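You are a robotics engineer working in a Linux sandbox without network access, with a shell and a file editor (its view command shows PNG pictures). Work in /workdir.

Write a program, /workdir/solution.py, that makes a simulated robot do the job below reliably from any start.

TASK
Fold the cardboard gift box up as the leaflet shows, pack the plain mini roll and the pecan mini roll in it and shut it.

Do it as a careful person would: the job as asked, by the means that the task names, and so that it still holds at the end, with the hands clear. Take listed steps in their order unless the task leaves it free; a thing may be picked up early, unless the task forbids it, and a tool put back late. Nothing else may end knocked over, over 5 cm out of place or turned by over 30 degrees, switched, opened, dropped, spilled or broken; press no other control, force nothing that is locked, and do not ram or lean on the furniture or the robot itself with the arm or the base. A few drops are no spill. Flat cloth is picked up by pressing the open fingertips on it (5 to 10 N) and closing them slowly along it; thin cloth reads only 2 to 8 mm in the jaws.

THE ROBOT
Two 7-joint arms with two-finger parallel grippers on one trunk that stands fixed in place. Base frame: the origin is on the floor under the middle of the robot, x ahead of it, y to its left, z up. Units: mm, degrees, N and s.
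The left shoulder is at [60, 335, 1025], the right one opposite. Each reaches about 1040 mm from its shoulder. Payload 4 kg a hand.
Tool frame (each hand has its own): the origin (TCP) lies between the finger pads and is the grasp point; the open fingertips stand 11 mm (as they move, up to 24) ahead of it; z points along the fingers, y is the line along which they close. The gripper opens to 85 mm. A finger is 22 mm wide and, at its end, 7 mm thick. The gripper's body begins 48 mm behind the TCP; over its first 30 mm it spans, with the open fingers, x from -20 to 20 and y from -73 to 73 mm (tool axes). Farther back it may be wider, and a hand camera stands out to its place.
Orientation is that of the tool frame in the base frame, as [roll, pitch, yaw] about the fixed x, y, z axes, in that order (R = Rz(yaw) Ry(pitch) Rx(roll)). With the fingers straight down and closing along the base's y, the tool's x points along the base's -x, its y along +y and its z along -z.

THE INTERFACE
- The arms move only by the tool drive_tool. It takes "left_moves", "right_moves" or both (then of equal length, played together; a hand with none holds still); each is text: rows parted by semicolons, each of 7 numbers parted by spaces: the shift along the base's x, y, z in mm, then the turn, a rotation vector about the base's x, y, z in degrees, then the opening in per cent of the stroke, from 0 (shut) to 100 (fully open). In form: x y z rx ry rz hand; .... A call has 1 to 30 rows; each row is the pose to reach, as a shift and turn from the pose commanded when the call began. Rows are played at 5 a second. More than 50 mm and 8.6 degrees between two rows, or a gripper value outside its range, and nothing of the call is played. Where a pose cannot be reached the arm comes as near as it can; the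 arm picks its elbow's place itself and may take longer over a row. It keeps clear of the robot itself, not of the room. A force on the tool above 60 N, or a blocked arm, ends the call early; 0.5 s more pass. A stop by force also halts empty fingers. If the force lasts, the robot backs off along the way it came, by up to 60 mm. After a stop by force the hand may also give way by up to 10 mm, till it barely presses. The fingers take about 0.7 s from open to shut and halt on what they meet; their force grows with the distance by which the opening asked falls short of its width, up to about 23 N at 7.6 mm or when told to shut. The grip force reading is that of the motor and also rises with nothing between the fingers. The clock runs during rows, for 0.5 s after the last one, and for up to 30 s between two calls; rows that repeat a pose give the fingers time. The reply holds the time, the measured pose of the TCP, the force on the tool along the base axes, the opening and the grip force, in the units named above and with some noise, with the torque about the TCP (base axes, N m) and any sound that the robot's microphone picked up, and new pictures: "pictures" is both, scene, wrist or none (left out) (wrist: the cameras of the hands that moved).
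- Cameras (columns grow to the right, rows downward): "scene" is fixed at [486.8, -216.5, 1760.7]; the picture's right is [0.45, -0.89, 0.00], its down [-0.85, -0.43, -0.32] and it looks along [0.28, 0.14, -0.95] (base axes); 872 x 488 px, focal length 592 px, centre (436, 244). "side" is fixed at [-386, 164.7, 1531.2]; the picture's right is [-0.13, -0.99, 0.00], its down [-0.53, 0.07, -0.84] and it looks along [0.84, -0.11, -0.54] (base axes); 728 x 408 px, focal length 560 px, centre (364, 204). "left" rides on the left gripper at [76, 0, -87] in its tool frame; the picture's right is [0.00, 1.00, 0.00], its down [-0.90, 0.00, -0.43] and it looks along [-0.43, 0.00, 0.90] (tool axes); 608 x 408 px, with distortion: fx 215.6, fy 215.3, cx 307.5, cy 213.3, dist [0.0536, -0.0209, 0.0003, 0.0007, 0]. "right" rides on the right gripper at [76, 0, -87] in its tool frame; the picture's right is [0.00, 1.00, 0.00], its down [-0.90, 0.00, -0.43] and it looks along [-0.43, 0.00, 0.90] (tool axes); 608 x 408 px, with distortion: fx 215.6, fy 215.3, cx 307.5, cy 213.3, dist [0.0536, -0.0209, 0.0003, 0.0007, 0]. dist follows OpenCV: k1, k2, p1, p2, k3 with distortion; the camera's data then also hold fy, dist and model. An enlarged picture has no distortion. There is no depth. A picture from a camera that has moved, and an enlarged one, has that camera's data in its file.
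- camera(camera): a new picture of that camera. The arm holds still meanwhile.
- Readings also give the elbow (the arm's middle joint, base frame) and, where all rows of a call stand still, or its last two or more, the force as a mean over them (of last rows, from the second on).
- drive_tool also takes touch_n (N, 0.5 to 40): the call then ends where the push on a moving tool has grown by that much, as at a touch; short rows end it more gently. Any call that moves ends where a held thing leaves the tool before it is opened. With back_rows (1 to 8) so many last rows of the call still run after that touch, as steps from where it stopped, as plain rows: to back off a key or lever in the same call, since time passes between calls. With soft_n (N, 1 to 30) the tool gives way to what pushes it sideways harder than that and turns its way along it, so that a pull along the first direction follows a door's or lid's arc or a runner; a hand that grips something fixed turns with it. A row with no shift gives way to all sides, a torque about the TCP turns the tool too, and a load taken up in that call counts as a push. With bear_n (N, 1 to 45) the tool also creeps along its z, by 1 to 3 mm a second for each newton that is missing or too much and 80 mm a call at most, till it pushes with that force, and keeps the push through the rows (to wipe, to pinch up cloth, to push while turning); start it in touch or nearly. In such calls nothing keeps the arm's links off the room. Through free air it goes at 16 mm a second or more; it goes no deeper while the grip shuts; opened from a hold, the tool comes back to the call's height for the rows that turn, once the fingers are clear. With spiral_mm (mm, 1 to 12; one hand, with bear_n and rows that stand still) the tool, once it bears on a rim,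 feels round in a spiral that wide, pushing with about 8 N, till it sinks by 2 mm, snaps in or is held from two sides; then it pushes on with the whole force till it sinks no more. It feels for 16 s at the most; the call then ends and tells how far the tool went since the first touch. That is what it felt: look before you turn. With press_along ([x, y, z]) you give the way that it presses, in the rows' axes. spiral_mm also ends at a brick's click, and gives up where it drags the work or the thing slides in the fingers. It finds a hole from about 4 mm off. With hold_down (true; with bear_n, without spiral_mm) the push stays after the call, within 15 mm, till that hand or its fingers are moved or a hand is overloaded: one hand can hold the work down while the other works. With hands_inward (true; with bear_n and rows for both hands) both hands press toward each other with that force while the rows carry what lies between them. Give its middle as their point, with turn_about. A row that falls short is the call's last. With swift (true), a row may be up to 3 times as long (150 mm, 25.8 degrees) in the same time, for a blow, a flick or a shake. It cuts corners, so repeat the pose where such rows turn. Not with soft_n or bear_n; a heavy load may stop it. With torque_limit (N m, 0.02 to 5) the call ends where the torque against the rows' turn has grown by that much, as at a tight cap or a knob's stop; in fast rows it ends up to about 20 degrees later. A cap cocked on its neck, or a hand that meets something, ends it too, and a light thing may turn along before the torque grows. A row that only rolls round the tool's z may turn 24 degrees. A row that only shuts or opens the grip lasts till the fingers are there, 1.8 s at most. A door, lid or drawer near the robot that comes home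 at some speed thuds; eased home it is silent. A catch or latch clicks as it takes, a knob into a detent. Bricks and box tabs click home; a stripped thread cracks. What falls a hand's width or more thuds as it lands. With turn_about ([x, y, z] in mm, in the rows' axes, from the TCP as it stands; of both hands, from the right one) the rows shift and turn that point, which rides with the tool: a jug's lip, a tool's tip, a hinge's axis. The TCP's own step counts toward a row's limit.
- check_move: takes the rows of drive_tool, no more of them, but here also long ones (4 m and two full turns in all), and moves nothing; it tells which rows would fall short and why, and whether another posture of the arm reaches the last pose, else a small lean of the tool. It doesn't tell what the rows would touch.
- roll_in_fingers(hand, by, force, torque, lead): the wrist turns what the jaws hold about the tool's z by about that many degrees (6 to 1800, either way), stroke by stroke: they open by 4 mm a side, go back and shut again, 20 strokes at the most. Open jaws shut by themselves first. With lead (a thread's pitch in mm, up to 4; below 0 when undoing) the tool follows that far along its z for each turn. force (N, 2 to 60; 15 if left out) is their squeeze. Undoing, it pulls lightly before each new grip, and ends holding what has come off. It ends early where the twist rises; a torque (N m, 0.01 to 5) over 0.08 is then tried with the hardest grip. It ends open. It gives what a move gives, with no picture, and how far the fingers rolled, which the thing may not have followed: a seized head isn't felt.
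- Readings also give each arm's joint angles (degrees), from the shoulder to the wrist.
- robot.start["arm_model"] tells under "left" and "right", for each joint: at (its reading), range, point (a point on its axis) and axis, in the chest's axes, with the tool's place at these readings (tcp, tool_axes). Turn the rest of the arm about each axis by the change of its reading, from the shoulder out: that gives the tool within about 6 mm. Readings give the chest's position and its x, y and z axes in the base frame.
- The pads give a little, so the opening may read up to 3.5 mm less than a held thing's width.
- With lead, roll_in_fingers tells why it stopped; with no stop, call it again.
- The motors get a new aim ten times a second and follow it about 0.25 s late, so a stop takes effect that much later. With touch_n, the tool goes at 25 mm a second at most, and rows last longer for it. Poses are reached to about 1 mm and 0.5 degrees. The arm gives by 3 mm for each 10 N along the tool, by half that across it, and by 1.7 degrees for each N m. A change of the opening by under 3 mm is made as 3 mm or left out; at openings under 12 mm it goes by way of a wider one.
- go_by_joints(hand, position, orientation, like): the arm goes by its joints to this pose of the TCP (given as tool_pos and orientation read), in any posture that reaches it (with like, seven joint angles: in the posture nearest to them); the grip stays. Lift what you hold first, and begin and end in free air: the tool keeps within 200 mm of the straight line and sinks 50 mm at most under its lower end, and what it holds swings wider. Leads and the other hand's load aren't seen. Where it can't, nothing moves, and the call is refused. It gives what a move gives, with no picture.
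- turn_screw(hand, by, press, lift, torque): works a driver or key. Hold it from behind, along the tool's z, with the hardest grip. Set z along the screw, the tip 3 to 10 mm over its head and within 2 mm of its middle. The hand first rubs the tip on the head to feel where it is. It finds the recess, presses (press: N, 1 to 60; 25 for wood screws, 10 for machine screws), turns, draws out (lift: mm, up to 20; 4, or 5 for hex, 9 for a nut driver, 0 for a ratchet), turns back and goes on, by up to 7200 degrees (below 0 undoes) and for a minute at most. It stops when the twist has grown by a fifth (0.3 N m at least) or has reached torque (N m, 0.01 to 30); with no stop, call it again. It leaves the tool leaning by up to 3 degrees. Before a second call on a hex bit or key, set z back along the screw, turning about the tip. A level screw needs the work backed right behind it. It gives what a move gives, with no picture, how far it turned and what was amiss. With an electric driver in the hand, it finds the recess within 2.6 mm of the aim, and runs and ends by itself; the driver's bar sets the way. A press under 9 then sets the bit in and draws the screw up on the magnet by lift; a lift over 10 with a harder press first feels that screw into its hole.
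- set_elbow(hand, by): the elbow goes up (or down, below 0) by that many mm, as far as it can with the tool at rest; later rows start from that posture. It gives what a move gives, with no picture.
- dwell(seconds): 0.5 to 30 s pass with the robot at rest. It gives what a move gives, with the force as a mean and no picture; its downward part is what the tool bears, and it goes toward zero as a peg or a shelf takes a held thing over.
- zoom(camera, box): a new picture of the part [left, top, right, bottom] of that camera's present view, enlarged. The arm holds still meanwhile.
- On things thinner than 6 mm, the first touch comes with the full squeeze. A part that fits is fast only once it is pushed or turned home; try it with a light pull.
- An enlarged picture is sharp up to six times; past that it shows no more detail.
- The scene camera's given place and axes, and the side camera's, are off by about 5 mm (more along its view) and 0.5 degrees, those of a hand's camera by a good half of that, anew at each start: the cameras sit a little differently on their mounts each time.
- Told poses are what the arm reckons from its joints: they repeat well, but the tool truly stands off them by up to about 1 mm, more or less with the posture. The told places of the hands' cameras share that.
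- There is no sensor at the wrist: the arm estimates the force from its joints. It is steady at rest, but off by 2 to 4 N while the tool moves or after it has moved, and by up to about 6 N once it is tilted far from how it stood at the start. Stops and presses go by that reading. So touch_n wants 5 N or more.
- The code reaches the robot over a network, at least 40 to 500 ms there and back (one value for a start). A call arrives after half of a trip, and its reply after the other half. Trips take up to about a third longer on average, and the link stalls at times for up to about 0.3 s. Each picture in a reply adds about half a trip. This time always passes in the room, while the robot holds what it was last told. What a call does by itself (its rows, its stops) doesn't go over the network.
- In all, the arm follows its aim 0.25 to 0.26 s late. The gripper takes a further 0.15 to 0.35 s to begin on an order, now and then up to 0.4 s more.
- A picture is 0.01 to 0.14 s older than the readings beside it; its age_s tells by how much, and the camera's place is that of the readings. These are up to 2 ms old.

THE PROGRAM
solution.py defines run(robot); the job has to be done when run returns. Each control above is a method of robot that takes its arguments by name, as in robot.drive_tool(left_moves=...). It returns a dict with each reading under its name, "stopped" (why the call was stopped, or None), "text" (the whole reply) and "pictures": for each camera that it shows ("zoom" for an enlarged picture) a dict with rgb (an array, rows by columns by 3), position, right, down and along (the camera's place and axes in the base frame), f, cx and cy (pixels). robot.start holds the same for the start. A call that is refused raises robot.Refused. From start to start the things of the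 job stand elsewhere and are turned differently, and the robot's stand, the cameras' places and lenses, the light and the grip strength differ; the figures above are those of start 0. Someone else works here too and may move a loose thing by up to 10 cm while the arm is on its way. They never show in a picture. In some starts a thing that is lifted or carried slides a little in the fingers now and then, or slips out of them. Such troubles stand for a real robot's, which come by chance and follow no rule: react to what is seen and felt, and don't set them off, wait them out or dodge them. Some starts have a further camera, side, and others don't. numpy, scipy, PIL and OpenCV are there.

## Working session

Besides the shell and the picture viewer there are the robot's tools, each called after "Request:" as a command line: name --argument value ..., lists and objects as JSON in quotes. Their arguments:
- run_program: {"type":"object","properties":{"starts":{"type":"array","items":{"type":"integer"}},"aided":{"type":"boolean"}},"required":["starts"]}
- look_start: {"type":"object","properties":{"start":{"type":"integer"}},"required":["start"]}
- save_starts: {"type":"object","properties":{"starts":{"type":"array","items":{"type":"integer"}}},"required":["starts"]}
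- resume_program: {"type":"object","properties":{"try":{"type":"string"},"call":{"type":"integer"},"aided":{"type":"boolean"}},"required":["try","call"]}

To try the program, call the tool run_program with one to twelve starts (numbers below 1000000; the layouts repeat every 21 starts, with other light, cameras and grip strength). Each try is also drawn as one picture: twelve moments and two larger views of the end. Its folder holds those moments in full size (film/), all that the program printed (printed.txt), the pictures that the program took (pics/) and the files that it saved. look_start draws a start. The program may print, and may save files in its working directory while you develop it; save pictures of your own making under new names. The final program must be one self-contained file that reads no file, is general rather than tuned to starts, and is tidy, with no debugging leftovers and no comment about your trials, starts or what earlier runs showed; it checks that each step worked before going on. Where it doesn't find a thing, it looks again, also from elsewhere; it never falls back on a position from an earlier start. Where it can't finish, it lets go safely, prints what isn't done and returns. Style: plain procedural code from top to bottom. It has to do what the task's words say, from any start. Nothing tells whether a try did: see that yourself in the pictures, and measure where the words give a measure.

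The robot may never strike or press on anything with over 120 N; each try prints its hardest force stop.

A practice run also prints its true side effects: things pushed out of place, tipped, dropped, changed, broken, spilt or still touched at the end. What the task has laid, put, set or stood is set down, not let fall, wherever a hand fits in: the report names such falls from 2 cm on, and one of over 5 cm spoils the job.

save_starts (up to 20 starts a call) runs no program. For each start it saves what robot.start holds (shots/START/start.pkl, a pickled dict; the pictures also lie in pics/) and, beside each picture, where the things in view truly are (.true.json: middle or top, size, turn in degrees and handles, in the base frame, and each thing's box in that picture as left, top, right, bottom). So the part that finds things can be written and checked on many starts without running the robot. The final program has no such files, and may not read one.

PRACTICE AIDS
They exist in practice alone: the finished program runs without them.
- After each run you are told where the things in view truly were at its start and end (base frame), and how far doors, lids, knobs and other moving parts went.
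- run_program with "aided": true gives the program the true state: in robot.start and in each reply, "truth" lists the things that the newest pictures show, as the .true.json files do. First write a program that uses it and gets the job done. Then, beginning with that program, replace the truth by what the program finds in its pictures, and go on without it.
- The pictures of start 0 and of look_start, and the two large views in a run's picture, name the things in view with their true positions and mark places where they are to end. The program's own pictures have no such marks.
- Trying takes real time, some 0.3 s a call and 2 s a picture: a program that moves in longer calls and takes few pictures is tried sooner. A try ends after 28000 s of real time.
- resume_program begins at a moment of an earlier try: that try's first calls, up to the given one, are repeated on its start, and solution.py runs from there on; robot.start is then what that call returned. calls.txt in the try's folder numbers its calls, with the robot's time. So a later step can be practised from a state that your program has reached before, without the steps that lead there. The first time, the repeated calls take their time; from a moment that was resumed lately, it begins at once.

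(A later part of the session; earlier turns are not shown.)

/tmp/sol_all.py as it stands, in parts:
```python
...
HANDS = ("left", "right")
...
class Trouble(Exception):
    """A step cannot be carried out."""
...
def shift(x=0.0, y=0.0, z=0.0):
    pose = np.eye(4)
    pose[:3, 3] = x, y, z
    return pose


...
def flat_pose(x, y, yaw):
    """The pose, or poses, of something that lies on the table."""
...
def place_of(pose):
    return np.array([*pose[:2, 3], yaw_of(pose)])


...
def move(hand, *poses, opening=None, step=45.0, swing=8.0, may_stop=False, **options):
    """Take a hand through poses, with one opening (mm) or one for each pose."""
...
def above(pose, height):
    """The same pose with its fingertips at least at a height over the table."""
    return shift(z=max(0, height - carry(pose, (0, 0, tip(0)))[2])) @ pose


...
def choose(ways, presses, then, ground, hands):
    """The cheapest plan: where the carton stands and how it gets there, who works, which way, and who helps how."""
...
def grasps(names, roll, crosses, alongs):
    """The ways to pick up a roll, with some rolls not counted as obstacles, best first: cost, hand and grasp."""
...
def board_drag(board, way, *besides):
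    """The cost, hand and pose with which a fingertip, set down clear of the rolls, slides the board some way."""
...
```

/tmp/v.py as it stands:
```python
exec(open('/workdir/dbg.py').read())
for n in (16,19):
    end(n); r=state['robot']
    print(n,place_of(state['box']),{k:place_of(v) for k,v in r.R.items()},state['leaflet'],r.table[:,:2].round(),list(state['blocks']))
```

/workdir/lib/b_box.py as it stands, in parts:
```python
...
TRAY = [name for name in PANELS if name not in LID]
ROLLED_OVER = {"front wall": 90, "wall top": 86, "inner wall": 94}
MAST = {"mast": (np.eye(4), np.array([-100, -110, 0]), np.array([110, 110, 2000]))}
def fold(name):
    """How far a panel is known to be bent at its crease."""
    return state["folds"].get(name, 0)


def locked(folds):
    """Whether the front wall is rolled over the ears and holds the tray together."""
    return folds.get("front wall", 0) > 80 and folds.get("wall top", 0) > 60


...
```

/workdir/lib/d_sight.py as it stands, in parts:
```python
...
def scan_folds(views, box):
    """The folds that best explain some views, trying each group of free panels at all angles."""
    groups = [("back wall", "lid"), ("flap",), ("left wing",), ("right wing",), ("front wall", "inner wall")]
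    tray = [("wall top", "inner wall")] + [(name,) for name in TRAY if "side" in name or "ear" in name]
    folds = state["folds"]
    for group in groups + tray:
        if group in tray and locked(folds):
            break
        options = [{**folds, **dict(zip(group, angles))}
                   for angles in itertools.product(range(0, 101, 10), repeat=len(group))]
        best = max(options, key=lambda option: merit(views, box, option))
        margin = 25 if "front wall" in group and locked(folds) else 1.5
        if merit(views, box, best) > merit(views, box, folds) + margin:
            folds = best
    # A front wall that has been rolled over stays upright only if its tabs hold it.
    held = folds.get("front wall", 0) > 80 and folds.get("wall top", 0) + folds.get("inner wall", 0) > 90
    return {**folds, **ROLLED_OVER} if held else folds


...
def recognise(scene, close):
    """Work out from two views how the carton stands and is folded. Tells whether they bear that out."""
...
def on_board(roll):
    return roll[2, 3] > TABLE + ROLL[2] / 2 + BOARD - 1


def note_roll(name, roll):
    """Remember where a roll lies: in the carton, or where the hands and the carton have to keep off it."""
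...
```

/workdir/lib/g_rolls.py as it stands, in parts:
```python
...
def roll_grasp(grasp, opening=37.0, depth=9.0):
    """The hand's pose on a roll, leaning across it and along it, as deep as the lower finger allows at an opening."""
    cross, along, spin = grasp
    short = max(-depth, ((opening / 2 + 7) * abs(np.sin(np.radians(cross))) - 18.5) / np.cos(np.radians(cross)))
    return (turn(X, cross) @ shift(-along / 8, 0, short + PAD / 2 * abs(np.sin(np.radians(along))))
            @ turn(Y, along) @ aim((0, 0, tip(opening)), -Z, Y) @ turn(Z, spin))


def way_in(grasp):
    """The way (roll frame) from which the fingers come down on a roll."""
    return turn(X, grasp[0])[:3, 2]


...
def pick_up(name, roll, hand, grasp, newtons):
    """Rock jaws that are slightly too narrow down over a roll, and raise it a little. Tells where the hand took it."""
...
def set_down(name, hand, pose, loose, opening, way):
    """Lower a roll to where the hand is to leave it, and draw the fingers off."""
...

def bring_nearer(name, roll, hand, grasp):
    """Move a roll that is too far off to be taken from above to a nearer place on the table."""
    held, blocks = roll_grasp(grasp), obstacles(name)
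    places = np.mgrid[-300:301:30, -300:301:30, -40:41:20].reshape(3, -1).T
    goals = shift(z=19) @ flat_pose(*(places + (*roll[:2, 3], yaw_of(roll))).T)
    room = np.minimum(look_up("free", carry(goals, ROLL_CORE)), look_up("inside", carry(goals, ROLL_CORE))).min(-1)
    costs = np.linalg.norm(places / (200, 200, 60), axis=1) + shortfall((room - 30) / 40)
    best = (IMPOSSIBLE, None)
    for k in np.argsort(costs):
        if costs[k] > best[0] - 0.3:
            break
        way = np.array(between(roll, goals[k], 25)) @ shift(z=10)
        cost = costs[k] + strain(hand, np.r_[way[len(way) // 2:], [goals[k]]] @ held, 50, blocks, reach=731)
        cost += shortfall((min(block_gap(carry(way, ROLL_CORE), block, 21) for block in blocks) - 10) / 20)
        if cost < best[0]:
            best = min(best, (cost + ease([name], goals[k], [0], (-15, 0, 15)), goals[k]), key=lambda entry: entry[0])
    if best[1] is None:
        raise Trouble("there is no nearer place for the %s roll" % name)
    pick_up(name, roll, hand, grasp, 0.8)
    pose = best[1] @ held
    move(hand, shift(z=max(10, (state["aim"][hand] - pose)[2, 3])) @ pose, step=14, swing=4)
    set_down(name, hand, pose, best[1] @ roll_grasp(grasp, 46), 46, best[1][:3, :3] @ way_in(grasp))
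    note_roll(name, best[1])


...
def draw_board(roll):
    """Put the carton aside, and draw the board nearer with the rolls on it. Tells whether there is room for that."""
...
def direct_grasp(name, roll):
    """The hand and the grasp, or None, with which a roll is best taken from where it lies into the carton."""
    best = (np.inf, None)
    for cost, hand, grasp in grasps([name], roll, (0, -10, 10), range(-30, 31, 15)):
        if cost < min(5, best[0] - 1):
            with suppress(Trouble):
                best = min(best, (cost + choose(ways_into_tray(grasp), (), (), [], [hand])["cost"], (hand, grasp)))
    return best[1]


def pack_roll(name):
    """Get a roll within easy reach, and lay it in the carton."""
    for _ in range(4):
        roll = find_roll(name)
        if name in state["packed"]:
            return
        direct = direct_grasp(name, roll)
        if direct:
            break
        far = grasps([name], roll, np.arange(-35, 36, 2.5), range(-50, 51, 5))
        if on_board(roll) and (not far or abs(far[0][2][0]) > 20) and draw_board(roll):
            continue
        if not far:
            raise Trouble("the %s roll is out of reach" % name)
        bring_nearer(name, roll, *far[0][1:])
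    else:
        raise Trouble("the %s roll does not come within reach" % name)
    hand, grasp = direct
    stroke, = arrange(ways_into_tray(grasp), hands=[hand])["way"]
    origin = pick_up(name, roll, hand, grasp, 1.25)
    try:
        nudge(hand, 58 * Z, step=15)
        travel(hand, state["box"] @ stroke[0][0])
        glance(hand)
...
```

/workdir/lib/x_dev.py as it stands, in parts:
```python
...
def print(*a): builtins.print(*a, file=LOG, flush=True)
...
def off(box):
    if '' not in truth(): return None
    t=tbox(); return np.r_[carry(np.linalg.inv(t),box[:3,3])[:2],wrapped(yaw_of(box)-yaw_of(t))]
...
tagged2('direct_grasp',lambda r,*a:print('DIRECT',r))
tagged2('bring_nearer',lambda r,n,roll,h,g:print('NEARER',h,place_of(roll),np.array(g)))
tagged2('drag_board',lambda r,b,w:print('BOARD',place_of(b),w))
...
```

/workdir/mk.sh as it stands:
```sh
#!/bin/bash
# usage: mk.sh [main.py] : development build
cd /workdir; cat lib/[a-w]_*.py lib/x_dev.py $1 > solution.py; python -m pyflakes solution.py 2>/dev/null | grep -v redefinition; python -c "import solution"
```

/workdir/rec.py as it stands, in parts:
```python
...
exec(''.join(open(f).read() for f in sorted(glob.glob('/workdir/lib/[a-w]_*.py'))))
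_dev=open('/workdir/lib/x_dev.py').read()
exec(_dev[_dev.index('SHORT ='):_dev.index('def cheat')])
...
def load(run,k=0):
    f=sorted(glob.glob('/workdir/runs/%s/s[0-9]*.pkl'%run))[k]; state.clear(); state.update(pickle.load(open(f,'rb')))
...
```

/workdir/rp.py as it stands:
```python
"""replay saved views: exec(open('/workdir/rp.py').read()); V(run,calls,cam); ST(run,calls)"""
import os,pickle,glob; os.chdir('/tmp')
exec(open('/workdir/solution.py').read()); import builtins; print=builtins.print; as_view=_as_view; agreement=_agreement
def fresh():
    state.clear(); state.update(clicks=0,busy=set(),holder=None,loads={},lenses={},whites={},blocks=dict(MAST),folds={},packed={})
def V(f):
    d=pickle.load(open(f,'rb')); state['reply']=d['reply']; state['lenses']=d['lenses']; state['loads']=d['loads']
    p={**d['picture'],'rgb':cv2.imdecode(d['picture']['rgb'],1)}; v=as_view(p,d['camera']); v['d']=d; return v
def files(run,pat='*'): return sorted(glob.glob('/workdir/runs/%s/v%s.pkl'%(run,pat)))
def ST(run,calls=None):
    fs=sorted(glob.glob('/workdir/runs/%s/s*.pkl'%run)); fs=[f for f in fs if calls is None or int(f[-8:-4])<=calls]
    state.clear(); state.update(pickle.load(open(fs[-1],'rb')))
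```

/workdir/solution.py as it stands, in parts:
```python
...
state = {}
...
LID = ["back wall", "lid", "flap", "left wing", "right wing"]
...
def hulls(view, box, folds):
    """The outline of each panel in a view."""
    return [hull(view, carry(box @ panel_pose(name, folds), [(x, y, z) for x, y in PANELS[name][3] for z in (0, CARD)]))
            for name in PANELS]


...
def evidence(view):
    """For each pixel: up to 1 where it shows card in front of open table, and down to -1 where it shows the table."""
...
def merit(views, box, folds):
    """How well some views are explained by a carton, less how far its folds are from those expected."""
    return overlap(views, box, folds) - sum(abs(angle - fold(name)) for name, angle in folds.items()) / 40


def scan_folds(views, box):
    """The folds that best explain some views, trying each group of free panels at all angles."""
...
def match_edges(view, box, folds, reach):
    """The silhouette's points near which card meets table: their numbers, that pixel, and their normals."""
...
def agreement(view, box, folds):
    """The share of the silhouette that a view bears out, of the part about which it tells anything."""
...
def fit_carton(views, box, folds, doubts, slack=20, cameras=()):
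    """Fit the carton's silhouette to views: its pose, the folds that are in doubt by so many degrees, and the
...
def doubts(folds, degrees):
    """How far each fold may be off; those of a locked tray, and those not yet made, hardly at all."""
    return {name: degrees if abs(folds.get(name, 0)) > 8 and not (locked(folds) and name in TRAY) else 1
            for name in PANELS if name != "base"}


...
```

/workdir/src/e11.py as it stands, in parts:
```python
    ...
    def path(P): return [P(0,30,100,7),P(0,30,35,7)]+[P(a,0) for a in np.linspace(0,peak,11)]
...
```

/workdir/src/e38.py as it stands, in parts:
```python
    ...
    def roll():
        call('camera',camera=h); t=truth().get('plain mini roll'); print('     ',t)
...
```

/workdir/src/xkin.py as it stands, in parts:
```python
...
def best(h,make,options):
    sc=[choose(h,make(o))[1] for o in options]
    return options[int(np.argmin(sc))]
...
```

```bash
cd /workdir && grep -E "SEEN|==|Could|agreement" runs/098_start105/log.txt | cut -c1-220; echo; grep -E "SEEN|==|Could|agreement" runs/098_start122/log.txt | cut -c1-220; echo; tail -40 runs/098_start117/log.txt | cut -c1-200
```

```text
SEEN #42 [561.  25.  12.] [-0.5 -0.4 -0.4] 
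== raise the left side
SEEN #78 [564.  26.  10.] [-0.6 -1.2 -0. ] LS 86/86 LFE -13/-13 LBE -13/-13
== raise the right side
SEEN #116 [565.  28.  12.] [-0.3 -1.6  0.1] RS 84/84 RFE -9/-10 RBE -9/-10
== turn in the left front ear
SEEN #146 [564.  28.  11.] [-0.6 -1.2  0. ] LFE 88/87
== turn in the right front ear
SEEN #176 [565.  29.  12.] [-0.3 -0.6 -0. ] RFE 88/87
== turn in the left back ear
SEEN #207 [565.  28.  12.] [-0.8 -1.1 -0.2] LBE 88/87
== turn in the right back ear
SEEN #238 [566.  27.  12.] [-0.2 -1.3  0.1] RBE 87/87
== raise the front wall
SEEN #257 [564.  31.  14.] [-0.5 -1.2  0. ] FW 23/24 IW 9/1
== bend the inner wall
SEEN #287 [566.  31.  13.] [-0.6 -0.9  0.1] FW 44/44 IW 43/43
== lock the front wall
SEEN #304 [450.  73.  -0.] [-0.2 -1.2  0. ] 
== lock the front wall
SEEN #350 [453.  71.  -2.] [-0.2 -1.7  0.1] RS 84/89 FW 90/89 WT 86/89 IW 94/90
== raise the back wall
SEEN #367 [454.  68.  -2.] [-0.  -1.5  0.1] BW 14/18 LID 6/-0 RW 7/0
== fold in the left wing
SEEN #387 [575. -24.  30.] [ 0.1 -0.9  0.4] RS 84/89 LID 6/-0 RW 7/0
== fold in the left wing
SEEN #428 [578. -28.  28.] [-1.  -1.4 -0.1] BW 41/42 FL 8/1 LW 100/101 RW 7/0
== fold in the right wing
SEEN #447 [577. -26. 135.] [-0.7 -0.6  0.1] RS 85/90 FL 8/1 RW 7/0
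== fold in the right wing
SEEN #490 [582. -22. 135.] [-1.1 -0.8 -0.2] FL 8/0 RW 97/100
== fold in the flap
SEEN #526 [586. -24. 136.] [-1.8 -1.1 -0.3] BW 32/40 LID 10/1 FL 59/58
== pack the plain roll
SEEN #561 [427. 122. 135.] [-1.6  0.9 -0.1] BW 32/39 LID 10/1 RW 95/100
== pack the plain roll
SEEN #580 [427. 122. 135.] [-1.8  0.8 -0.2] BW 31/39 LID 10/1 RW 94/100
== pack the plain roll
SEEN #620 [427. 122. 135.] [-1.7  0.8 -0.1] BW 31/39 LID 10/1 RW 93/100 ('plain', array([ 1., 38.,  0.]))
== pack the pecan roll
SEEN #663 [426. 121. 135.] [-1.7  1.  -0.1] BW 30/39 LID 10/1 RW 93/100 ('plain', array([ 1., 38.,  0.])) ('pecan', array([ -1., -17.,   0.]))
== put the serving board back
SEEN #689 [426. 121. 135.] [-1.5  0.8 -0.1] BW 30/39 LID 10/1 RW 93/100 ('plain', array([ 1., 39.,  0.])) ('pecan', array([ -1., -17.,  -0.]))
== shut the lid
SEEN #706 [552.  75. 150.] [-1.4  0.8 -0.3] BW 12/39 LID 41/0 RW 96/100 ('plain', array([ 1., 38.,  0.])) ('pecan', array([  3., -17.,  -0.]))
== raise the back wall
Could not shut the lid: the carton is folded otherwise than it seemed.
SEEN #712 [551.  76. 150.] [-1.1  0.5 -0.5] BW 12/39 LID 41/0 ('plain', array([-0., 37., -0.])) ('pecan', array([  2., -17.,  -0.]))
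== shut the lid
SEEN #758 [550.  76. 151.] [-1.3  0.3 -0.3] BW 86/88 LID 90/94 FL 90/85 ('plain', array([-0., 37., -0.])) ('pecan', array([  2., -17.,  -0.]))

SEEN #41 [582.  94.  69.] [-0.6  0.1 -0.5] 
== raise the left side
SEEN #79 [585.  96.  69.] [-0.4 -1.1 -0.2] LS 86/86 LFE -14/-14 LBE -14/-14
== raise the right side
SEEN #120 [585.  95.  71.] [-0.6 -0.5 -0.3] RS 85/85 RFE -12/-13 RBE -12/-12
== turn in the left front ear
SEEN #150 [586.  94.  71.] [-1.1 -1.6 -0.2] LFE 88/86
== turn in the right front ear
SEEN #183 [586.  94.  71.] [-0.7 -0.3 -0.1] RFE 88/87
== turn in the left back ear
SEEN #218 [586.  93.  71.] [-0.5 -0.3 -0.2] LBE 88/87
== turn in the right back ear
SEEN #253 [587.  93.  71.] [-0.7 -0.2 -0.2] RBE 88/86
== raise the front wall
SEEN #271 [576.  98.  45.] [-0.3 -0.6  0.1] 
== raise the front wall
SEEN #292 [574. 100.  46.] [-0.8 -0.2 -0.2] FW 22/23 IW 9/1
== bend the inner wall
SEEN #310 [575.  96.  30.] [-1.6 -2.8 -0.5] IW 8/1
== bend the inner wall
SEEN #343 [575.  97.  30.] [-0.2 -1.3  0. ] FW 44/43 IW 44/45
== lock the front wall
SEEN #364 [575.  76.  15.] [-0.3 -0.1 -0.4] 
== lock the front wall
SEEN #414 [573.  76.  16.] [-0.8 -0.2 -0.4] RS 85/89 FW 90/89 WT 86/90 IW 94/89
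== raise the back wall
SEEN #430 [575.  74.  15.] [-0.8 -0.8  0. ] RS 85/89 BW 19/19
== fold in the left wing
SEEN #449 [624.  50.  29.] [-1.3 -0.5 -0.5] 
== fold in the left wing
SEEN #489 [628.  47.  28.] [-1.3 -1.  -0.2] BW 42/42 LW 101/100
== fold in the right wing
SEEN #506 [625.  49. 135.] [-0.7 -0.1 -0.1] 
== fold in the right wing
SEEN #544 [630.  50. 136.] [-2.5 -0.4 -0.5] WT 86/93 IW 94/86 BW 33/43 LID 19/1 RW 99/99
== fold in the flap
Could not fold in the flap: the carton is not where it was.
SEEN #571 [634.  56. 135.] [-0.8 -0.4 -0.1] WT 86/93 IW 94/86 BW 32/42 LID 19/0
== fold in the flap
SEEN #588 [623.  46.  30.] [-1.9 -1.7 -0.3] WT 86/93 IW 94/86 BW 41/42 LID 0/0 FL 7/0
== fold in the flap
SEEN #619 [623.  48.  30.] [-2.1 -0.1 -0.3] WT 86/93 IW 94/86 FL 61/58
== pack the plain roll
SEEN #689 [623.  48.  30.] [-1.5 -0.6 -0.2] WT 86/93 IW 94/86 ('plain', array([ 1., 35.,  0.]))
== pack the pecan roll
SEEN #719 [575. 148.  30.] [-0.8 -1.5 -0.4] WT 86/93 IW 94/86 ('plain', array([ 0., 36.,  0.]))
== pack the pecan roll
SEEN #738 [574. 148.  30.] [-1.2 -1.2 -0.4] WT 86/93 IW 94/86 ('plain', array([ 0., 36.,  0.]))
== pack the pecan roll
SEEN #782 [575. 147.  30.] [-0.7 -1.5 -0.5] WT 86/93 IW 94/86 ('plain', array([ 0., 37., -0.])) ('pecan', array([ -1., -16.,  -1.]))
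== put the serving board back
SEEN #807 [575. 147.  30.] [-0.8 -1.2 -0.5] WT 86/93 IW 94/86 BW 32/39 LID 8/0 ('plain', array([ 0., 40., -0.])) ('pecan', array([ -1., -16.,  -1.]))
== shut the lid
SEEN #855 [577. 151.  30.] [ 0.7 -0.5 -0.3] WT 86/93 IW 94/86 BW 87/88 LID 90/95 FL 90/84 ('plain', array([ 0., 40., -0.])) ('pecan', array([ -1., -16.,  -1.]))

PLAN 0.3 left 2
  glance r [-0.2  0.7  0.3]
press #504 | r[ 42. -21.  39.] e[ 0.1  2.8 15.2] F[-0.6 -2.  29.2] w0.0 | l[-540.  170.  321.] e[ 0.3 -0.2  0. ] F[-1.2  1.2 -2.3] w85.3 | box[ 0. -1.  1.] y0 t0 IW=85 WT=94 BW=39
  glance l [ 0.5 -1.1 -0.2]
stroke #511 | l[ -6.  43. 210.] e[-0.3 -0.2 -0.2] F[-1.1  1.3 -2.8] w42.4 | box[-0. -1.  5.] y0 t3 RBE=89 BW=82 LID=6 LBE=89
stroke #512 | l[ -6.  61. 168.] e[-0.1 -0.4 -0.3] F[-3.2 -1.2 -1.3] w14.5 | box[ 1. -1.  5.] y0 t3
stroke #528 | l[-26. 195. 200.] e[-0.1  0.   0.3] F[-1.4  2.5 -1.4] w44.1 | box[-1.  2.  1.] y0 t0 LID=1 RW=101 BW=42 LBE=87 RBE=87
SEEN #534 [475.  25. -60.] [-0.5 -0.   0.4] WT 86/93 IW 94/86 FL 6/1 RW 100/101
== fold in the flap
PLAN 0.4 left 1
  glance r [-0.3  0.6  0.4]
press #544 | r[ 43. -22.  39.] e[ 0.9  3.1 19.6] F[ 1.  -1.8 39.3] w0.0 | l[-541.  173.  321.] e[-0.4 -0.5  0.1] F[-1.6  2.  -3.8] w85.3 | box[1. 0. 1.] y0 t0
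  glance l [0.1 0.2 0.2]
stroke #550 | l[-25.  43. 210.] e[-0.2  0.1 -0.9] F[-1.   3.5 -0.2] w43.3 | box[-0.  0.  1.] y0 t0 RBE=89 BW=84 LID=6
stroke #551 | l[-25.  62. 200.] e[-0.3  0.4 -0.7] F[-0.3 -0.1 -1.7] w14.7 | box[-0.  0.  1.] y0 t0 BW=83
stroke #553 | l[-25. 191.  93.] e[0.3 0.  0.1] F[-2.7 -1.3 -0.9] w3.1 | box[-0.  0.  1.] y0 t0 FL=102 LID=1 RBE=87 BW=22
stroke #555 | l[-25. 160. 183.] e[ 0.1 -0.2  0.2] F[-1.9 -0.7 -2.9] w48.1 | box[-0.  0.  1.] y0 t0 FL=58 BW=39
SEEN #565 [473.  23. -60.] [-0.4 -0.3  0.2] WT 86/94 IW 94/86 BW 30/36 LID 9/-0 FL 54/58
== pack the plain roll
  find plain [928. -90.  26.] 767.0 [-0.2  0.7  0.  -0.5  0. ]
DIRECT None
Could not pack the plain roll: there is no nearer place for the plain roll.
SEEN #577 [472.  23. -60.] [-0.4 -0.8  0.1] WT 86/94 IW 94/86 BW 30/36 LID 7/-0
== pack the plain roll
  find plain [928. -90.  26.] 767.0 [-0.2  0.7  0.  -0.5  0. ]
DIRECT None
Could not pack the plain roll: there is no nearer place for the plain roll.
SEEN #589 [473.  23. -59.] [ 0.  -0.3  0.2] WT 86/94 IW 94/86 BW 31/36 LID 7/-0
== pack the plain roll
  find plain [928. -89.  27.] 767.0 [ 0.4 -0.2  0.   0.5  0. ]
DIRECT None
Could not pack the plain roll: there is no nearer place for the plain roll.
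SEEN #601 [473.  23. -60.] [-0.6 -0.3  0.2] WT 86/94 IW 94/86 BW 30/36 LID 7/-0
== pack the plain roll
  find plain [928. -90.  27.] 767.0 [0.7 0.2 0.  0.  0. ]
DIRECT None
Could not pack the plain roll: there is no nearer place for the plain roll.
SEEN #613 [473.  23. -60.] [-0.3 -0.3  0.2] WT 86/94 IW 94/86 BW 31/36 LID 7/-0
== pack the plain roll
Giving up: the hands cannot pack the plain roll. Not done: pack the plain roll; pack the pecan roll; shut the lid.
```

```bash
cd /workdir && cat > /tmp/stat.py <<'E'
import pickle,glob,numpy as np,collections
A=collections.defaultdict(list); B=collections.defaultdict(list)
for run in sorted(glob.glob('/workdir/runs/098_start*')):
    for f in sorted(glob.glob(run+'/v*_scene.pkl'))[::2]:
        d=pickle.load(open(f,'rb'))
        t={n:x['now'] for n,x in d['truth'].items() if 'now' in x}
        if d['tag']=='inspect' and t.get('front wall',0)>85 and t.get('wall top',0)>70:
            for n in t:
                if n=='lid' and t[n]>70: continue
                A[n].append(t[n]); B[n].append(d['folds'].get(n,0))
for n in A: print(n,len(A[n]),np.percentile(A[n],[0,10,50,90,100]).round(1),np.percentile(B[n],[0,10,50,90,100]).round(1))
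E
python /tmp/stat.py
```

```text
right side 4 [89.7 89.7 89.8 89.8 89.8] [83.5 83.6 83.9 84.  84.1]
right front ear 4 [89.6 89.6 89.6 89.6 89.6] [87.9 87.9 87.9 87.9 87.9]
right wing 4 [ 0.2 30.  99.6 99.6 99.6] [-0.1 28.7 95.9 96.  96. ]
wall top 4 [93.2 93.3 93.4 93.4 93.4] [86. 86. 86. 86. 86.]
right back ear 4 [85.7 85.8 86.3 86.8 86.9] [86.6 86.6 86.6 86.6 86.6]
front wall 4 [89.4 89.4 89.4 89.4 89.4] [89.9 89.9 89.9 90.  90. ]
inner wall 4 [85.7 85.7 85.8 85.9 86. ] [94. 94. 94. 94. 94.]
flap 4 [ 0.6 17.8 57.9 57.9 57.9] [ 0.  17.3 58.3 59.  59. ]
lid 2 [0.4 0.4 0.4 0.5 0.5] [-0. -0. -0. -0. -0.]
back wall 2 [38.  38.1 38.6 39.2 39.3] [37.7 37.8 38.4 39.  39.2]
```

```bash
cd /workdir && ./mk.sh && cp solution.py /tmp/dev_097.py && cp old/final_097.py solution.py && sed -i "s#open('/workdir/solution.py')#open(os.environ.get('SOL','/workdir/solution.py'))#" rp.py && cat > /tmp/drift.py <<'E'
exec(open('/workdir/rp.py').read())
import sys
def case(run,end):
    fs=[f for f in files(run) if int(os.path.basename(f)[1:5])<=end][-2:]
    ST(run,end-1)
    sc,cl=V(fs[0]),V(fs[1]); state['box']=cl['d']['box']; state['folds']=dict(cl['d']['folds'])
    t={n:x['now'] for n,x in {**sc['d']['truth'],**cl['d']['truth']}.items() if 'now' in x}
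    f=lambda F:{n:round(F.get(n,0)) for n in LID}
    print(run,end,[os.path.basename(x) for x in fs],'true',f(t),'\n  before',f(state['folds']))
    box=fit_carton([cl],state['box'],state['folds'],doubts(state['folds'],4),slack=4)[0]
    folds=scan_folds([sc,cl],box); print('  scan',f(folds),round(merit([sc,cl],box,folds)-merit([sc,cl],box,state['folds']),1))
    box,folds=fit_carton([cl],box,folds,doubts(folds,8))[:2]; print('  fit',f(folds),agreement(cl,box,folds))
    ims=[]
    for v in (sc,cl):
        im=v['rgb'].astype(np.uint8).copy(); e=evidence(v); im[e>0.5]=im[e>0.5]*.7+np.array([0,70,0])
        for h in hulls(v,box,folds): cv2.polylines(im,[h.astype(np.int32)],True,(255,0,0),1)
        ch,fo,no=match_edges(v,box,folds,5)
        for p in fo: cv2.circle(im,tuple(p.astype(int).tolist()),1,(255,255,0),-1)
        ims.append(im[:408])
    return np.hstack(ims)
ims=[case('098_start105',526),case('098_start105',706),case('098_start122',544)]
cv2.imwrite('/tmp/drift.png',np.vstack(ims)[...,::-1])
E
SOL=/tmp/dev_097.py python /tmp/drift.py
```

```text
098_start105 526 ['v0522_scene.pkl', 'v0526_right.pkl'] true {'back wall': 40, 'lid': 1, 'flap': 58, 'left wing': 101, 'right wing': 100} 
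  before {'back wall': 44, 'lid': 0, 'flap': 59, 'left wing': 100, 'right wing': 97}
  scan {'back wall': 30, 'lid': 10, 'flap': 59, 'left wing': 100, 'right wing': 97} 6.6
  fit {'back wall': 32, 'lid': 10, 'flap': 59, 'left wing': 100, 'right wing': 98} 0.9741379310344828
098_start105 706 ['v0703_scene.pkl', 'v0706_left.pkl'] true {'back wall': 39, 'lid': 0, 'flap': 58, 'left wing': 101, 'right wing': 100} 
  before {'back wall': 30, 'lid': 10, 'flap': 59, 'left wing': 99, 'right wing': 93}
  scan {'back wall': 10, 'lid': 40, 'flap': 59, 'left wing': 99, 'right wing': 93} 9.5
  fit {'back wall': 12, 'lid': 41, 'flap': 59, 'left wing': 99, 'right wing': 96} 0.9784172661870504
098_start122 544 ['v0541_scene.pkl', 'v0544_left.pkl'] true {'back wall': 43, 'lid': 1, 'flap': 0, 'left wing': 99, 'right wing': 99} 
  before {'back wall': 44, 'lid': 0, 'flap': 0, 'left wing': 100, 'right wing': 96}
  scan {'back wall': 30, 'lid': 20, 'flap': 0, 'left wing': 100, 'right wing': 96} 2.5
  fit {'back wall': 33, 'lid': 19, 'flap': 0, 'left wing': 101, 'right wing': 99} 0.9782608695652174
```

View /tmp/drift.png

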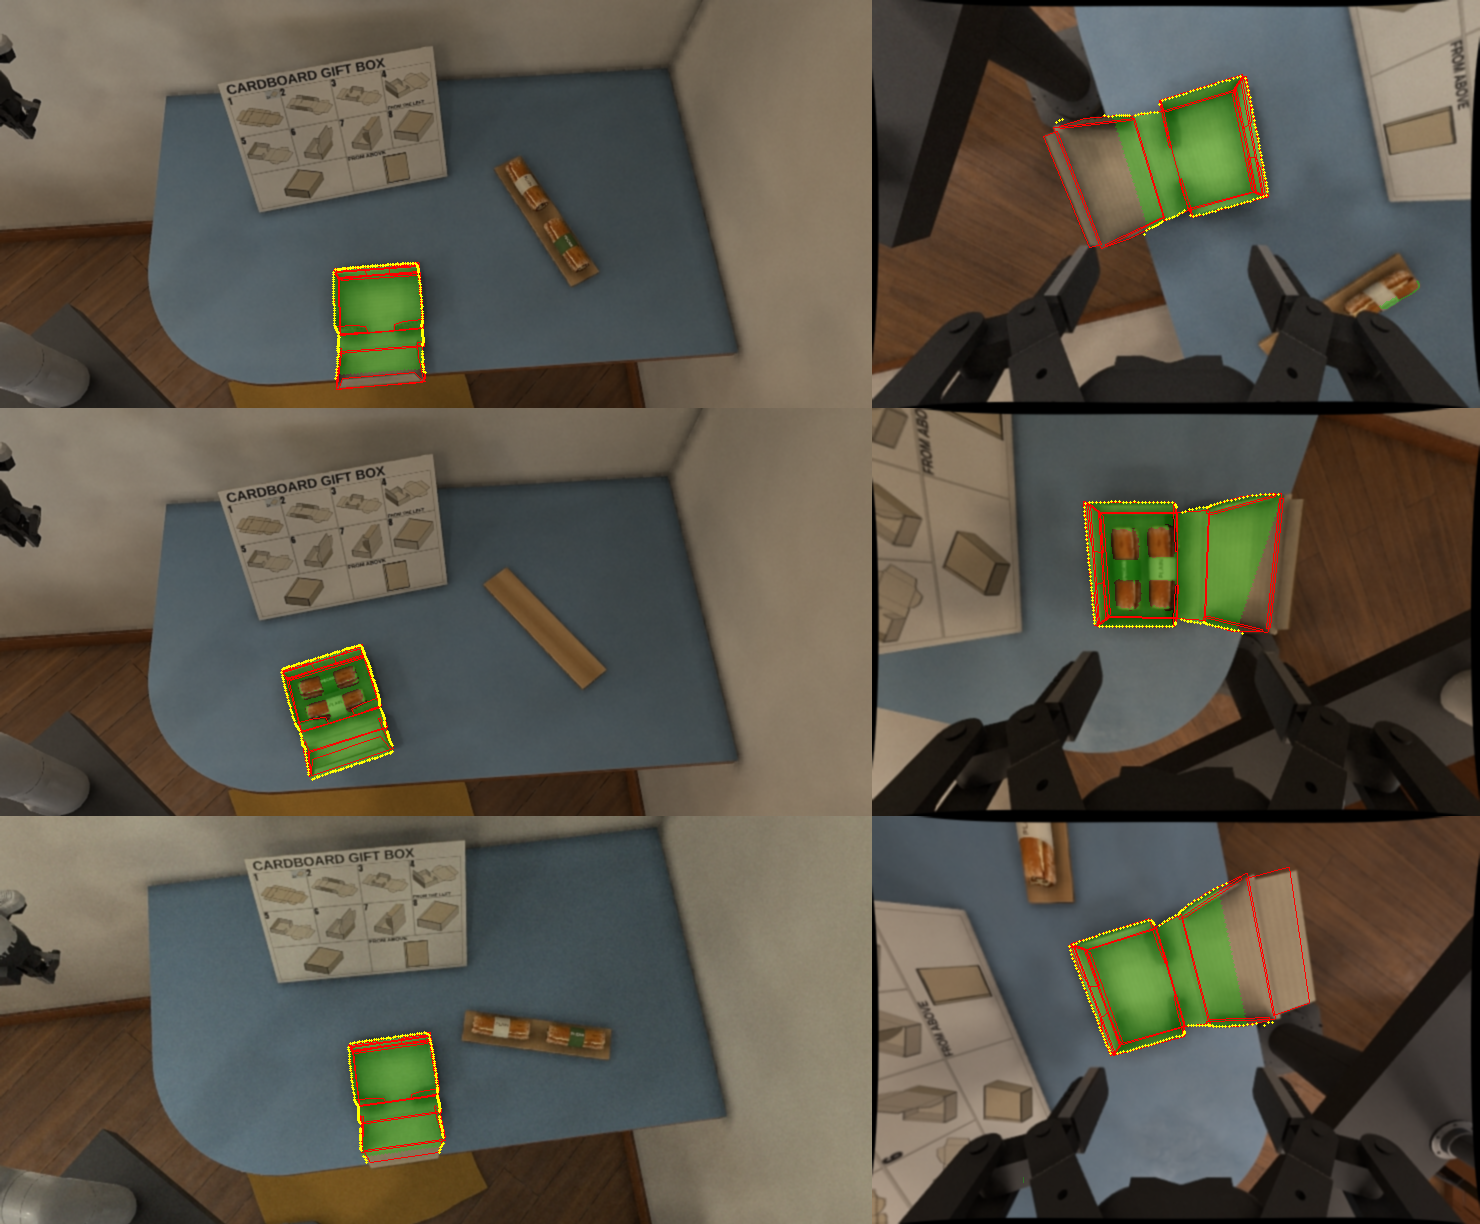

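```bash
cd /workdir && python - <<'E'
import re
def sub(f,a,b):
    s=open('lib/'+f).read(); assert s.count(a)==1,(f,a,s.count(a)); open('lib/'+f,'w').write(s.replace(a,b))
sub('b_box.py','ROLLED_OVER = {"front wall": 90, "wall top": 86, "inner wall": 94}',
 'ROLLED_OVER = {"front wall": 90, "wall top": 86, "inner wall": 94, "left side": 89.5, "right side": 89.5}')
sub('d_sight.py','''    groups = [("back wall", "lid"), ("flap",), ("left wing",), ("right wing",), ("front wall", "inner wall")]
    tray = [("wall top", "inner wall")] + [(name,) for name in TRAY if "side" in name or "ear" in name]
    folds = state["folds"]
    for group in groups + tray:
        if group in tray and locked(folds):
            break
''','''    groups = [("back wall",), ("back wall", "lid"), ("flap",), ("left wing",), ("right wing",),
              ("front wall", "inner wall")]
    tray = [("wall top", "inner wall")] + [(name,) for name in TRAY if "side" in name or "ear" in name]
    folds = state["folds"]
    for group in groups + tray:
        if group in tray and locked(folds):
            break
''')
sub('d_sight.py','''        margin = 25 if "front wall" in group and locked(folds) else 1.5
''','''        margin = 25 if "front wall" in group and locked(folds) else 15 if "lid" in group else 1.5
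''')
sub('g_rolls.py','''def bring_nearer(name, roll, hand, grasp):
    """Move a roll that is too far off to be taken from above to a nearer place on the table."""
''','''def nearer_place(name, roll, hand, grasp):
    """Where on the table, if anywhere, a hand can lay a far roll so that it can be taken from above."""
''')
sub('g_rolls.py','''    if best[1] is None:
        raise Trouble("there is no nearer place for the %s roll" % name)
    pick_up(name, roll, hand, grasp, 0.8)
    pose = best[1] @ held
    move(hand, shift(z=max(10, (state["aim"][hand] - pose)[2, 3])) @ pose, step=14, swing=4)
    set_down(name, hand, pose, best[1] @ roll_grasp(grasp, 46), 46, best[1][:3, :3] @ way_in(grasp))
    note_roll(name, best[1])
''','''    return best[1]


def bring_nearer(name, roll, hand, grasp, goal):
    pick_up(name, roll, hand, grasp, 0.8)
    pose = goal @ roll_grasp(grasp)
    move(hand, shift(z=max(10, (state["aim"][hand] - pose)[2, 3])) @ pose, step=14, swing=4)
    set_down(name, hand, pose, goal @ roll_grasp(grasp, 46), 46, goal[:3, :3] @ way_in(grasp))
    note_roll(name, goal)
''')
sub('g_rolls.py','''        if on_board(roll) and (not far or abs(far[0][2][0]) > 20) and draw_board(roll):
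            continue
        if not far:
            raise Trouble("the %s roll is out of reach" % name)
        bring_nearer(name, roll, *far[0][1:])
''','''        goal = nearer_place(name, roll, *far[0][1:]) if far else None
        if on_board(roll) and (goal is None or abs(far[0][2][0]) > 20) and draw_board(roll):
            continue
        if goal is None:
            raise Trouble("the %s roll is out of reach" % name)
        bring_nearer(name, roll, *far[0][1:], goal)
''')
sub('x_dev.py',"lambda r,n,roll,h,g:print('NEARER'","lambda r,n,roll,h,g,goal:print('NEARER'")
E
cat lib/[a-w]_*.py lib/x_dev.py > /tmp/dev_099.py; python -m pyflakes /tmp/dev_099.py | grep -v redef; nproc
cat > /tmp/reg.py <<'E'
exec(open('/workdir/rp.py').read())
import sys
run=sys.argv[1]
ends=[int(f[-8:-4]) for f in sorted(glob.glob('/workdir/runs/%s/s*.pkl'%run))]
out=[]
for prev,end in zip(ends,ends[1:]):
    fs=[f for f in files(run) if int(os.path.basename(f)[1:5])<=end][-2:]
    ST(run,prev)
    sc,cl=V(fs[0]),V(fs[1])
    if sc['camera']!='scene' or not locked(cl['d']['folds']): continue
    state['box']=cl['d']['box']; state['folds']=dict(cl['d']['folds'])
    t={n:x['now'] for n,x in {**sc['d']['truth'],**cl['d']['truth']}.items() if 'now' in x}
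    if 'lid' not in t or 'back wall' not in t: continue
    if t['lid']<10:
        state['folds']['back wall']=fold('back wall')+(0.7*fold('lid') if fold('back wall') not in (44,20) else 0); state['folds']['lid']=0
    state['folds'].update(ROLLED_OVER)
    ok=recognise(sc,cl); state['reply']['truth']=[{**x} for x in {**sc['d']['truth'],**cl['d']['truth']}.values()]
    o=off(state['box'])
    print(run,end,int(ok),*['%.1f'%(fold(n)-t.get(n,np.nan)) for n in LID],*['%.2f'%x for x in o],'%.2f'%agreement(cl,state['box'],state['folds']))
E
for v in 097 099; do ls runs | grep 098_ | SOL=/tmp/dev_$v.py xargs -P 4 -n 1 python /tmp/reg.py > /tmp/reg_$v.txt; done
python - <<'E'
import numpy as np
np.set_printoptions(precision=2,suppress=True,linewidth=200)
for v in ('097','099'):
    L=[l.split() for l in open('/tmp/reg_%s.txt'%v)]; A=np.array([l[2:] for l in L],float)
    print(v,len(A),'ok',A[:,0].sum(),'rms',np.sqrt(np.nanmean(A[:,1:-1]**2,0)),'max',np.nanmax(abs(A[:,1:-1]),0),'agree',np.percentile(A[:,-1],[0,5,50]))
E
```

```text
2
097 121 ok 121.0 rms [4.79 6.97 2.81 2.17 2.27 1.11 0.95 0.31] max [27.   40.2   9.   10.4   7.7   5.33  2.42  0.82] agree [0.81 0.84 0.97]
099 121 ok 121.0 rms [2.18 2.85 2.74 2.18 2.29 0.82 0.91 0.23] max [13.1  19.    9.2  11.1   7.2   2.56  2.36  0.68] agree [0.97 0.97 0.98]
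python3.13: No module named pyflakes
```

```bash
cd /workdir && awk '($4>4||$4<-4||$5>4||$5<-4)' /tmp/reg_099.txt
cat > /tmp/rec2.py <<'E'
exec(open('/workdir/rp.py').read())
import sys
run=sys.argv[1]
ends=[int(f[-8:-4]) for f in sorted(glob.glob('/workdir/runs/%s/s*.pkl'%run))]
cases=[]
for prev,end in zip(ends,ends[1:]):
    fs=[f for f in files(run) if int(os.path.basename(f)[1:5])<=end][-2:]
    d0,d1=[pickle.load(open(f,'rb')) for f in fs]
    t={n:x['now'] for n,x in {**d0['truth'],**d1['truth']}.items() if 'now' in x}
    if d0['camera']=='scene' and locked(d1['folds']) and 'lid' in t and 'back wall' in t: cases.append((prev,end,fs,t))
for (prev,end,fs,t),wrong in [(cases[0],{'back wall':20}),(cases[1],{'back wall':0,'lid':0}),(cases[-2],{'back wall':90,'lid':70,'flap':90}),(cases[-2],{'back wall':90,'lid':90,'flap':90}),(cases[-1],{'back wall':40,'lid':0,'flap':58})]:
    ST(run,prev); sc,cl=V(fs[0]),V(fs[1])
    state['box']=cl['d']['box']; state['folds']={**cl['d']['folds'],**ROLLED_OVER,**wrong}
    ok=recognise(sc,cl)
    print(run,end,wrong,ok,*['%.0f/%.0f'%(fold(n),t.get(n,np.nan)) for n in LID])
E
for r in 098_start105 098_start118 098_start120 098_start122; do echo $r; done | SOL=/tmp/dev_099.py xargs -P 2 -n 1 python /tmp/rec2.py
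```

```text
098_start119 697 1 -1.8 -4.4 4.6 1.3 0.5 0.84 -1.43 0.17 0.97
098_start118 818 1 -1.9 -4.8 5.0 -0.1 -0.5 0.13 -0.57 -0.25 0.97
098_start105 689 1 -4.1 -0.6 0.7 -2.0 -7.2 -0.64 1.11 0.10 0.97
098_start105 758 1 -1.8 -4.5 4.8 -1.6 -2.2 -0.49 0.35 -0.30 0.97
098_start121 599 1 -5.7 7.2 -1.7 -1.2 -1.1 -0.52 -0.59 -0.09 0.98
098_start121 832 1 -1.3 -4.9 5.2 -0.5 0.5 -0.89 -0.76 0.43 0.97
098_start120 707 1 -1.2 -4.6 4.9 0.9 -4.8 -2.22 -1.02 0.24 0.97
098_start123 594 1 -13.1 19.0 -9.0 -1.3 -2.0 0.05 1.21 0.02 0.98
098_start123 634 1 -12.6 18.4 -9.2 -1.2 -1.9 0.38 0.47 0.02 0.98
098_start123 680 1 -1.8 -4.8 5.2 -0.2 -1.6 0.80 0.61 -0.08 0.97
098_start122 855 1 -0.7 -5.2 5.5 -0.1 -0.6 1.52 -0.49 -0.25 0.97
098_start125 754 1 -2.4 -5.6 6.0 -4.0 -0.6 -1.39 -0.95 0.08 0.97
098_start124 777 1 -2.5 -4.4 4.7 -9.9 2.4 0.04 -0.70 -0.04 0.97
098_start105 350 {'back wall': 20} True 0/0 -0/0 -0/0 0/0 0/nan
098_start105 367 {'back wall': 0, 'lid': 0} True 18/18 -0/-0 -0/1 0/0 0/0
098_start105 712 {'back wall': 90, 'lid': 70, 'flap': 90} True 12/39 41/0 90/58 98/101 98/100
098_start105 712 {'back wall': 90, 'lid': 90, 'flap': 90} True 12/39 41/0 90/58 98/101 98/100
098_start105 758 {'back wall': 40, 'lid': 0, 'flap': 58} True 86/88 100/94 58/85 99/100 97/99
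098_start118 454 {'back wall': 20} True 0/-0 -0/0 -0/0 0/0 0/0
098_start118 469 {'back wall': 0, 'lid': 0} True 18/18 -0/-0 -0/0 0/0 0/0
098_start118 769 {'back wall': 90, 'lid': 70, 'flap': 90} True 32/38 8/0 56/58 99/100 100/100
098_start118 769 {'back wall': 90, 'lid': 90, 'flap': 90} True 32/38 8/0 57/58 99/100 100/100
098_start118 818 {'back wall': 40, 'lid': 0, 'flap': 58} True 86/88 100/95 70/85 99/99 99/100
098_start120 406 {'back wall': 20} True 0/-0 -0/0 -0/0 0/0 0/nan
098_start120 421 {'back wall': 0, 'lid': 0} True 19/19 -0/-0 -0/0 -0/0 0/0
098_start120 662 {'back wall': 90, 'lid': 70, 'flap': 90} True -0/38 66/0 90/58 102/100 91/96
098_start120 662 {'back wall': 90, 'lid': 90, 'flap': 90} False 90/38 90/0 90/58 99/100 91/96
098_start120 707 {'back wall': 40, 'lid': 0, 'flap': 58} True 87/88 100/95 58/85 100/99 91/96
098_start122 414 {'back wall': 20} True 0/-0 0/0 -0/0 0/0 0/nan
098_start122 430 {'back wall': 0, 'lid': 0} True 19/19 -0/-0 -0/0 0/0 0/0
098_start122 807 {'back wall': 90, 'lid': 70, 'flap': 90} True 32/39 8/0 58/58 98/99 98/99
098_start122 807 {'back wall': 90, 'lid': 90, 'flap': 90} True 32/39 8/0 58/58 98/99 98/99
098_start122 855 {'back wall': 40, 'lid': 0, 'flap': 58} True 87/88 100/95 70/84 99/99 97/98
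```

```bash
cd /workdir && cat > /tmp/b117.py <<'E'
exec(open('/workdir/rp.py').read())
import time
run='098_start117'; ST(run,565)
fs=files(run,'057*'); print(fs)
v=V(fs[0]); roll=state['blocks']['plain'][0]; pe=state['blocks']['pecan'][0]
print(place_of(roll),place_of(pe))
far=grasps(['plain'],roll,np.arange(-35,36,2.5),range(-50,51,5)); print(far[:2])
t=time.time(); print(nearer_place('plain',roll,*far[0][1:]),time.time()-t)
mid=(roll[:3,3]+pe[:3,3])/2; d=pe[:3,3]-roll[:3,3]; B=flat_pose(*mid[:2],np.degrees(np.arctan2(d[1],d[0])))
find_board=lambda *a:B
def arrange(w): p=choose(w,(),(),[],HANDS); print('plan',p['cost'],p['slide'] and place_of(p['slide'][2][-1]))
def drag_board(b,w): print('drag',w,board_drag(b,w,'carton')[:2])
inspect=lambda:None
t=time.time(); print(draw_board(roll),time.time()-t)
E
SOL=/tmp/dev_099.py python /tmp/b117.py
```

```text
['/workdir/runs/098_start117/v0571_right.pkl', '/workdir/runs/098_start117/v0574_scene.pkl', '/workdir/runs/098_start117/v0577_left.pkl']
[928. -85.  26.] [ 786.  -158.5   27. ]
[(np.float64(7.328343740612026), 'right', (np.float64(-10.0), -35, 180)), (np.float64(7.3367396050225215), 'right', (np.float64(-12.5), -35, 180))]
None 2.1785061359405518
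plan 2.2025853281973773 [450.  25. -45.]
drag [-60 -45   0] (np.float64(0.6610477920082343), 'left')
True 10.94126844406128
```

```bash
cd /workdir && grep -E "SEEN" runs/098_start123/log.txt | tail -6 | cut -c1-200; sed -i "s/^ims=.*/ims=[case('098_start123',594),case('098_start121',599)]/" /tmp/drift.py && SOL=/tmp/dev_099.py python /tmp/drift.py
```

```text
SEEN #483 [475. 226. -46.] [-0.7  1.2 -0.4] WT 86/93 IW 94/86 FL 5/0
SEEN #522 [477. 226. -44.] [-0.5  1.2 -0.5] WT 86/93 IW 94/86 FL 7/1 RW 100/101
SEEN #553 [475. 224. -43.] [-0.8  1.1 -0.2] WT 86/94 IW 94/86 BW 22/35 LID 19/-0 FL 50/58
SEEN #594 [475. 225. -43.] [-0.8  1.2 -0.2] WT 86/94 IW 94/86 BW 23/35 LID 17/-0 FL 51/58 ('plain', array([  -0.,   37., -180.]))
SEEN #634 [475. 224. -43.] [-0.3  0.5 -0.1] WT 86/94 IW 94/86 BW 24/35 LID 16/-0 FL 51/58 ('plain', array([  -1.,   36., -179.])) ('pecan', array([ -2., -17., 180.]))
SEEN #680 [475. 226. -43.] [ 0.   0.6 -0.1] WT 86/93 IW 94/86 BW 86/88 LID 90/95 FL 90/85 ('plain', array([  -1.,   36., -179.])) ('pecan', array([ -2., -17., 180.]))
098_start123 594 ['v0592_scene.pkl', 'v0594_left.pkl'] true {'back wall': 35, 'lid': 0, 'flap': 58, 'left wing': 101, 'right wing': 101} 
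  before {'back wall': 22, 'lid': 19, 'flap': 50, 'left wing': 100, 'right wing': 98}
  scan {'back wall': 22, 'lid': 19, 'flap': 50, 'left wing': 100, 'right wing': 98} 1.4
  fit {'back wall': 23, 'lid': 17, 'flap': 50, 'left wing': 100, 'right wing': 99} 0.9833333333333333
098_start121 599 ['v0596_scene.pkl', 'v0599_left.pkl'] true {'back wall': 37, 'lid': 0, 'flap': 58, 'left wing': 99, 'right wing': 100} 
  before {'back wall': 44, 'lid': 0, 'flap': 59, 'left wing': 98, 'right wing': 101}
  scan {'back wall': 30, 'lid': 10, 'flap': 50, 'left wing': 98, 'right wing': 101} 80.2
  fit {'back wall': 30, 'lid': 9, 'flap': 55, 'left wing': 98, 'right wing': 99} 0.9845360824742269
```

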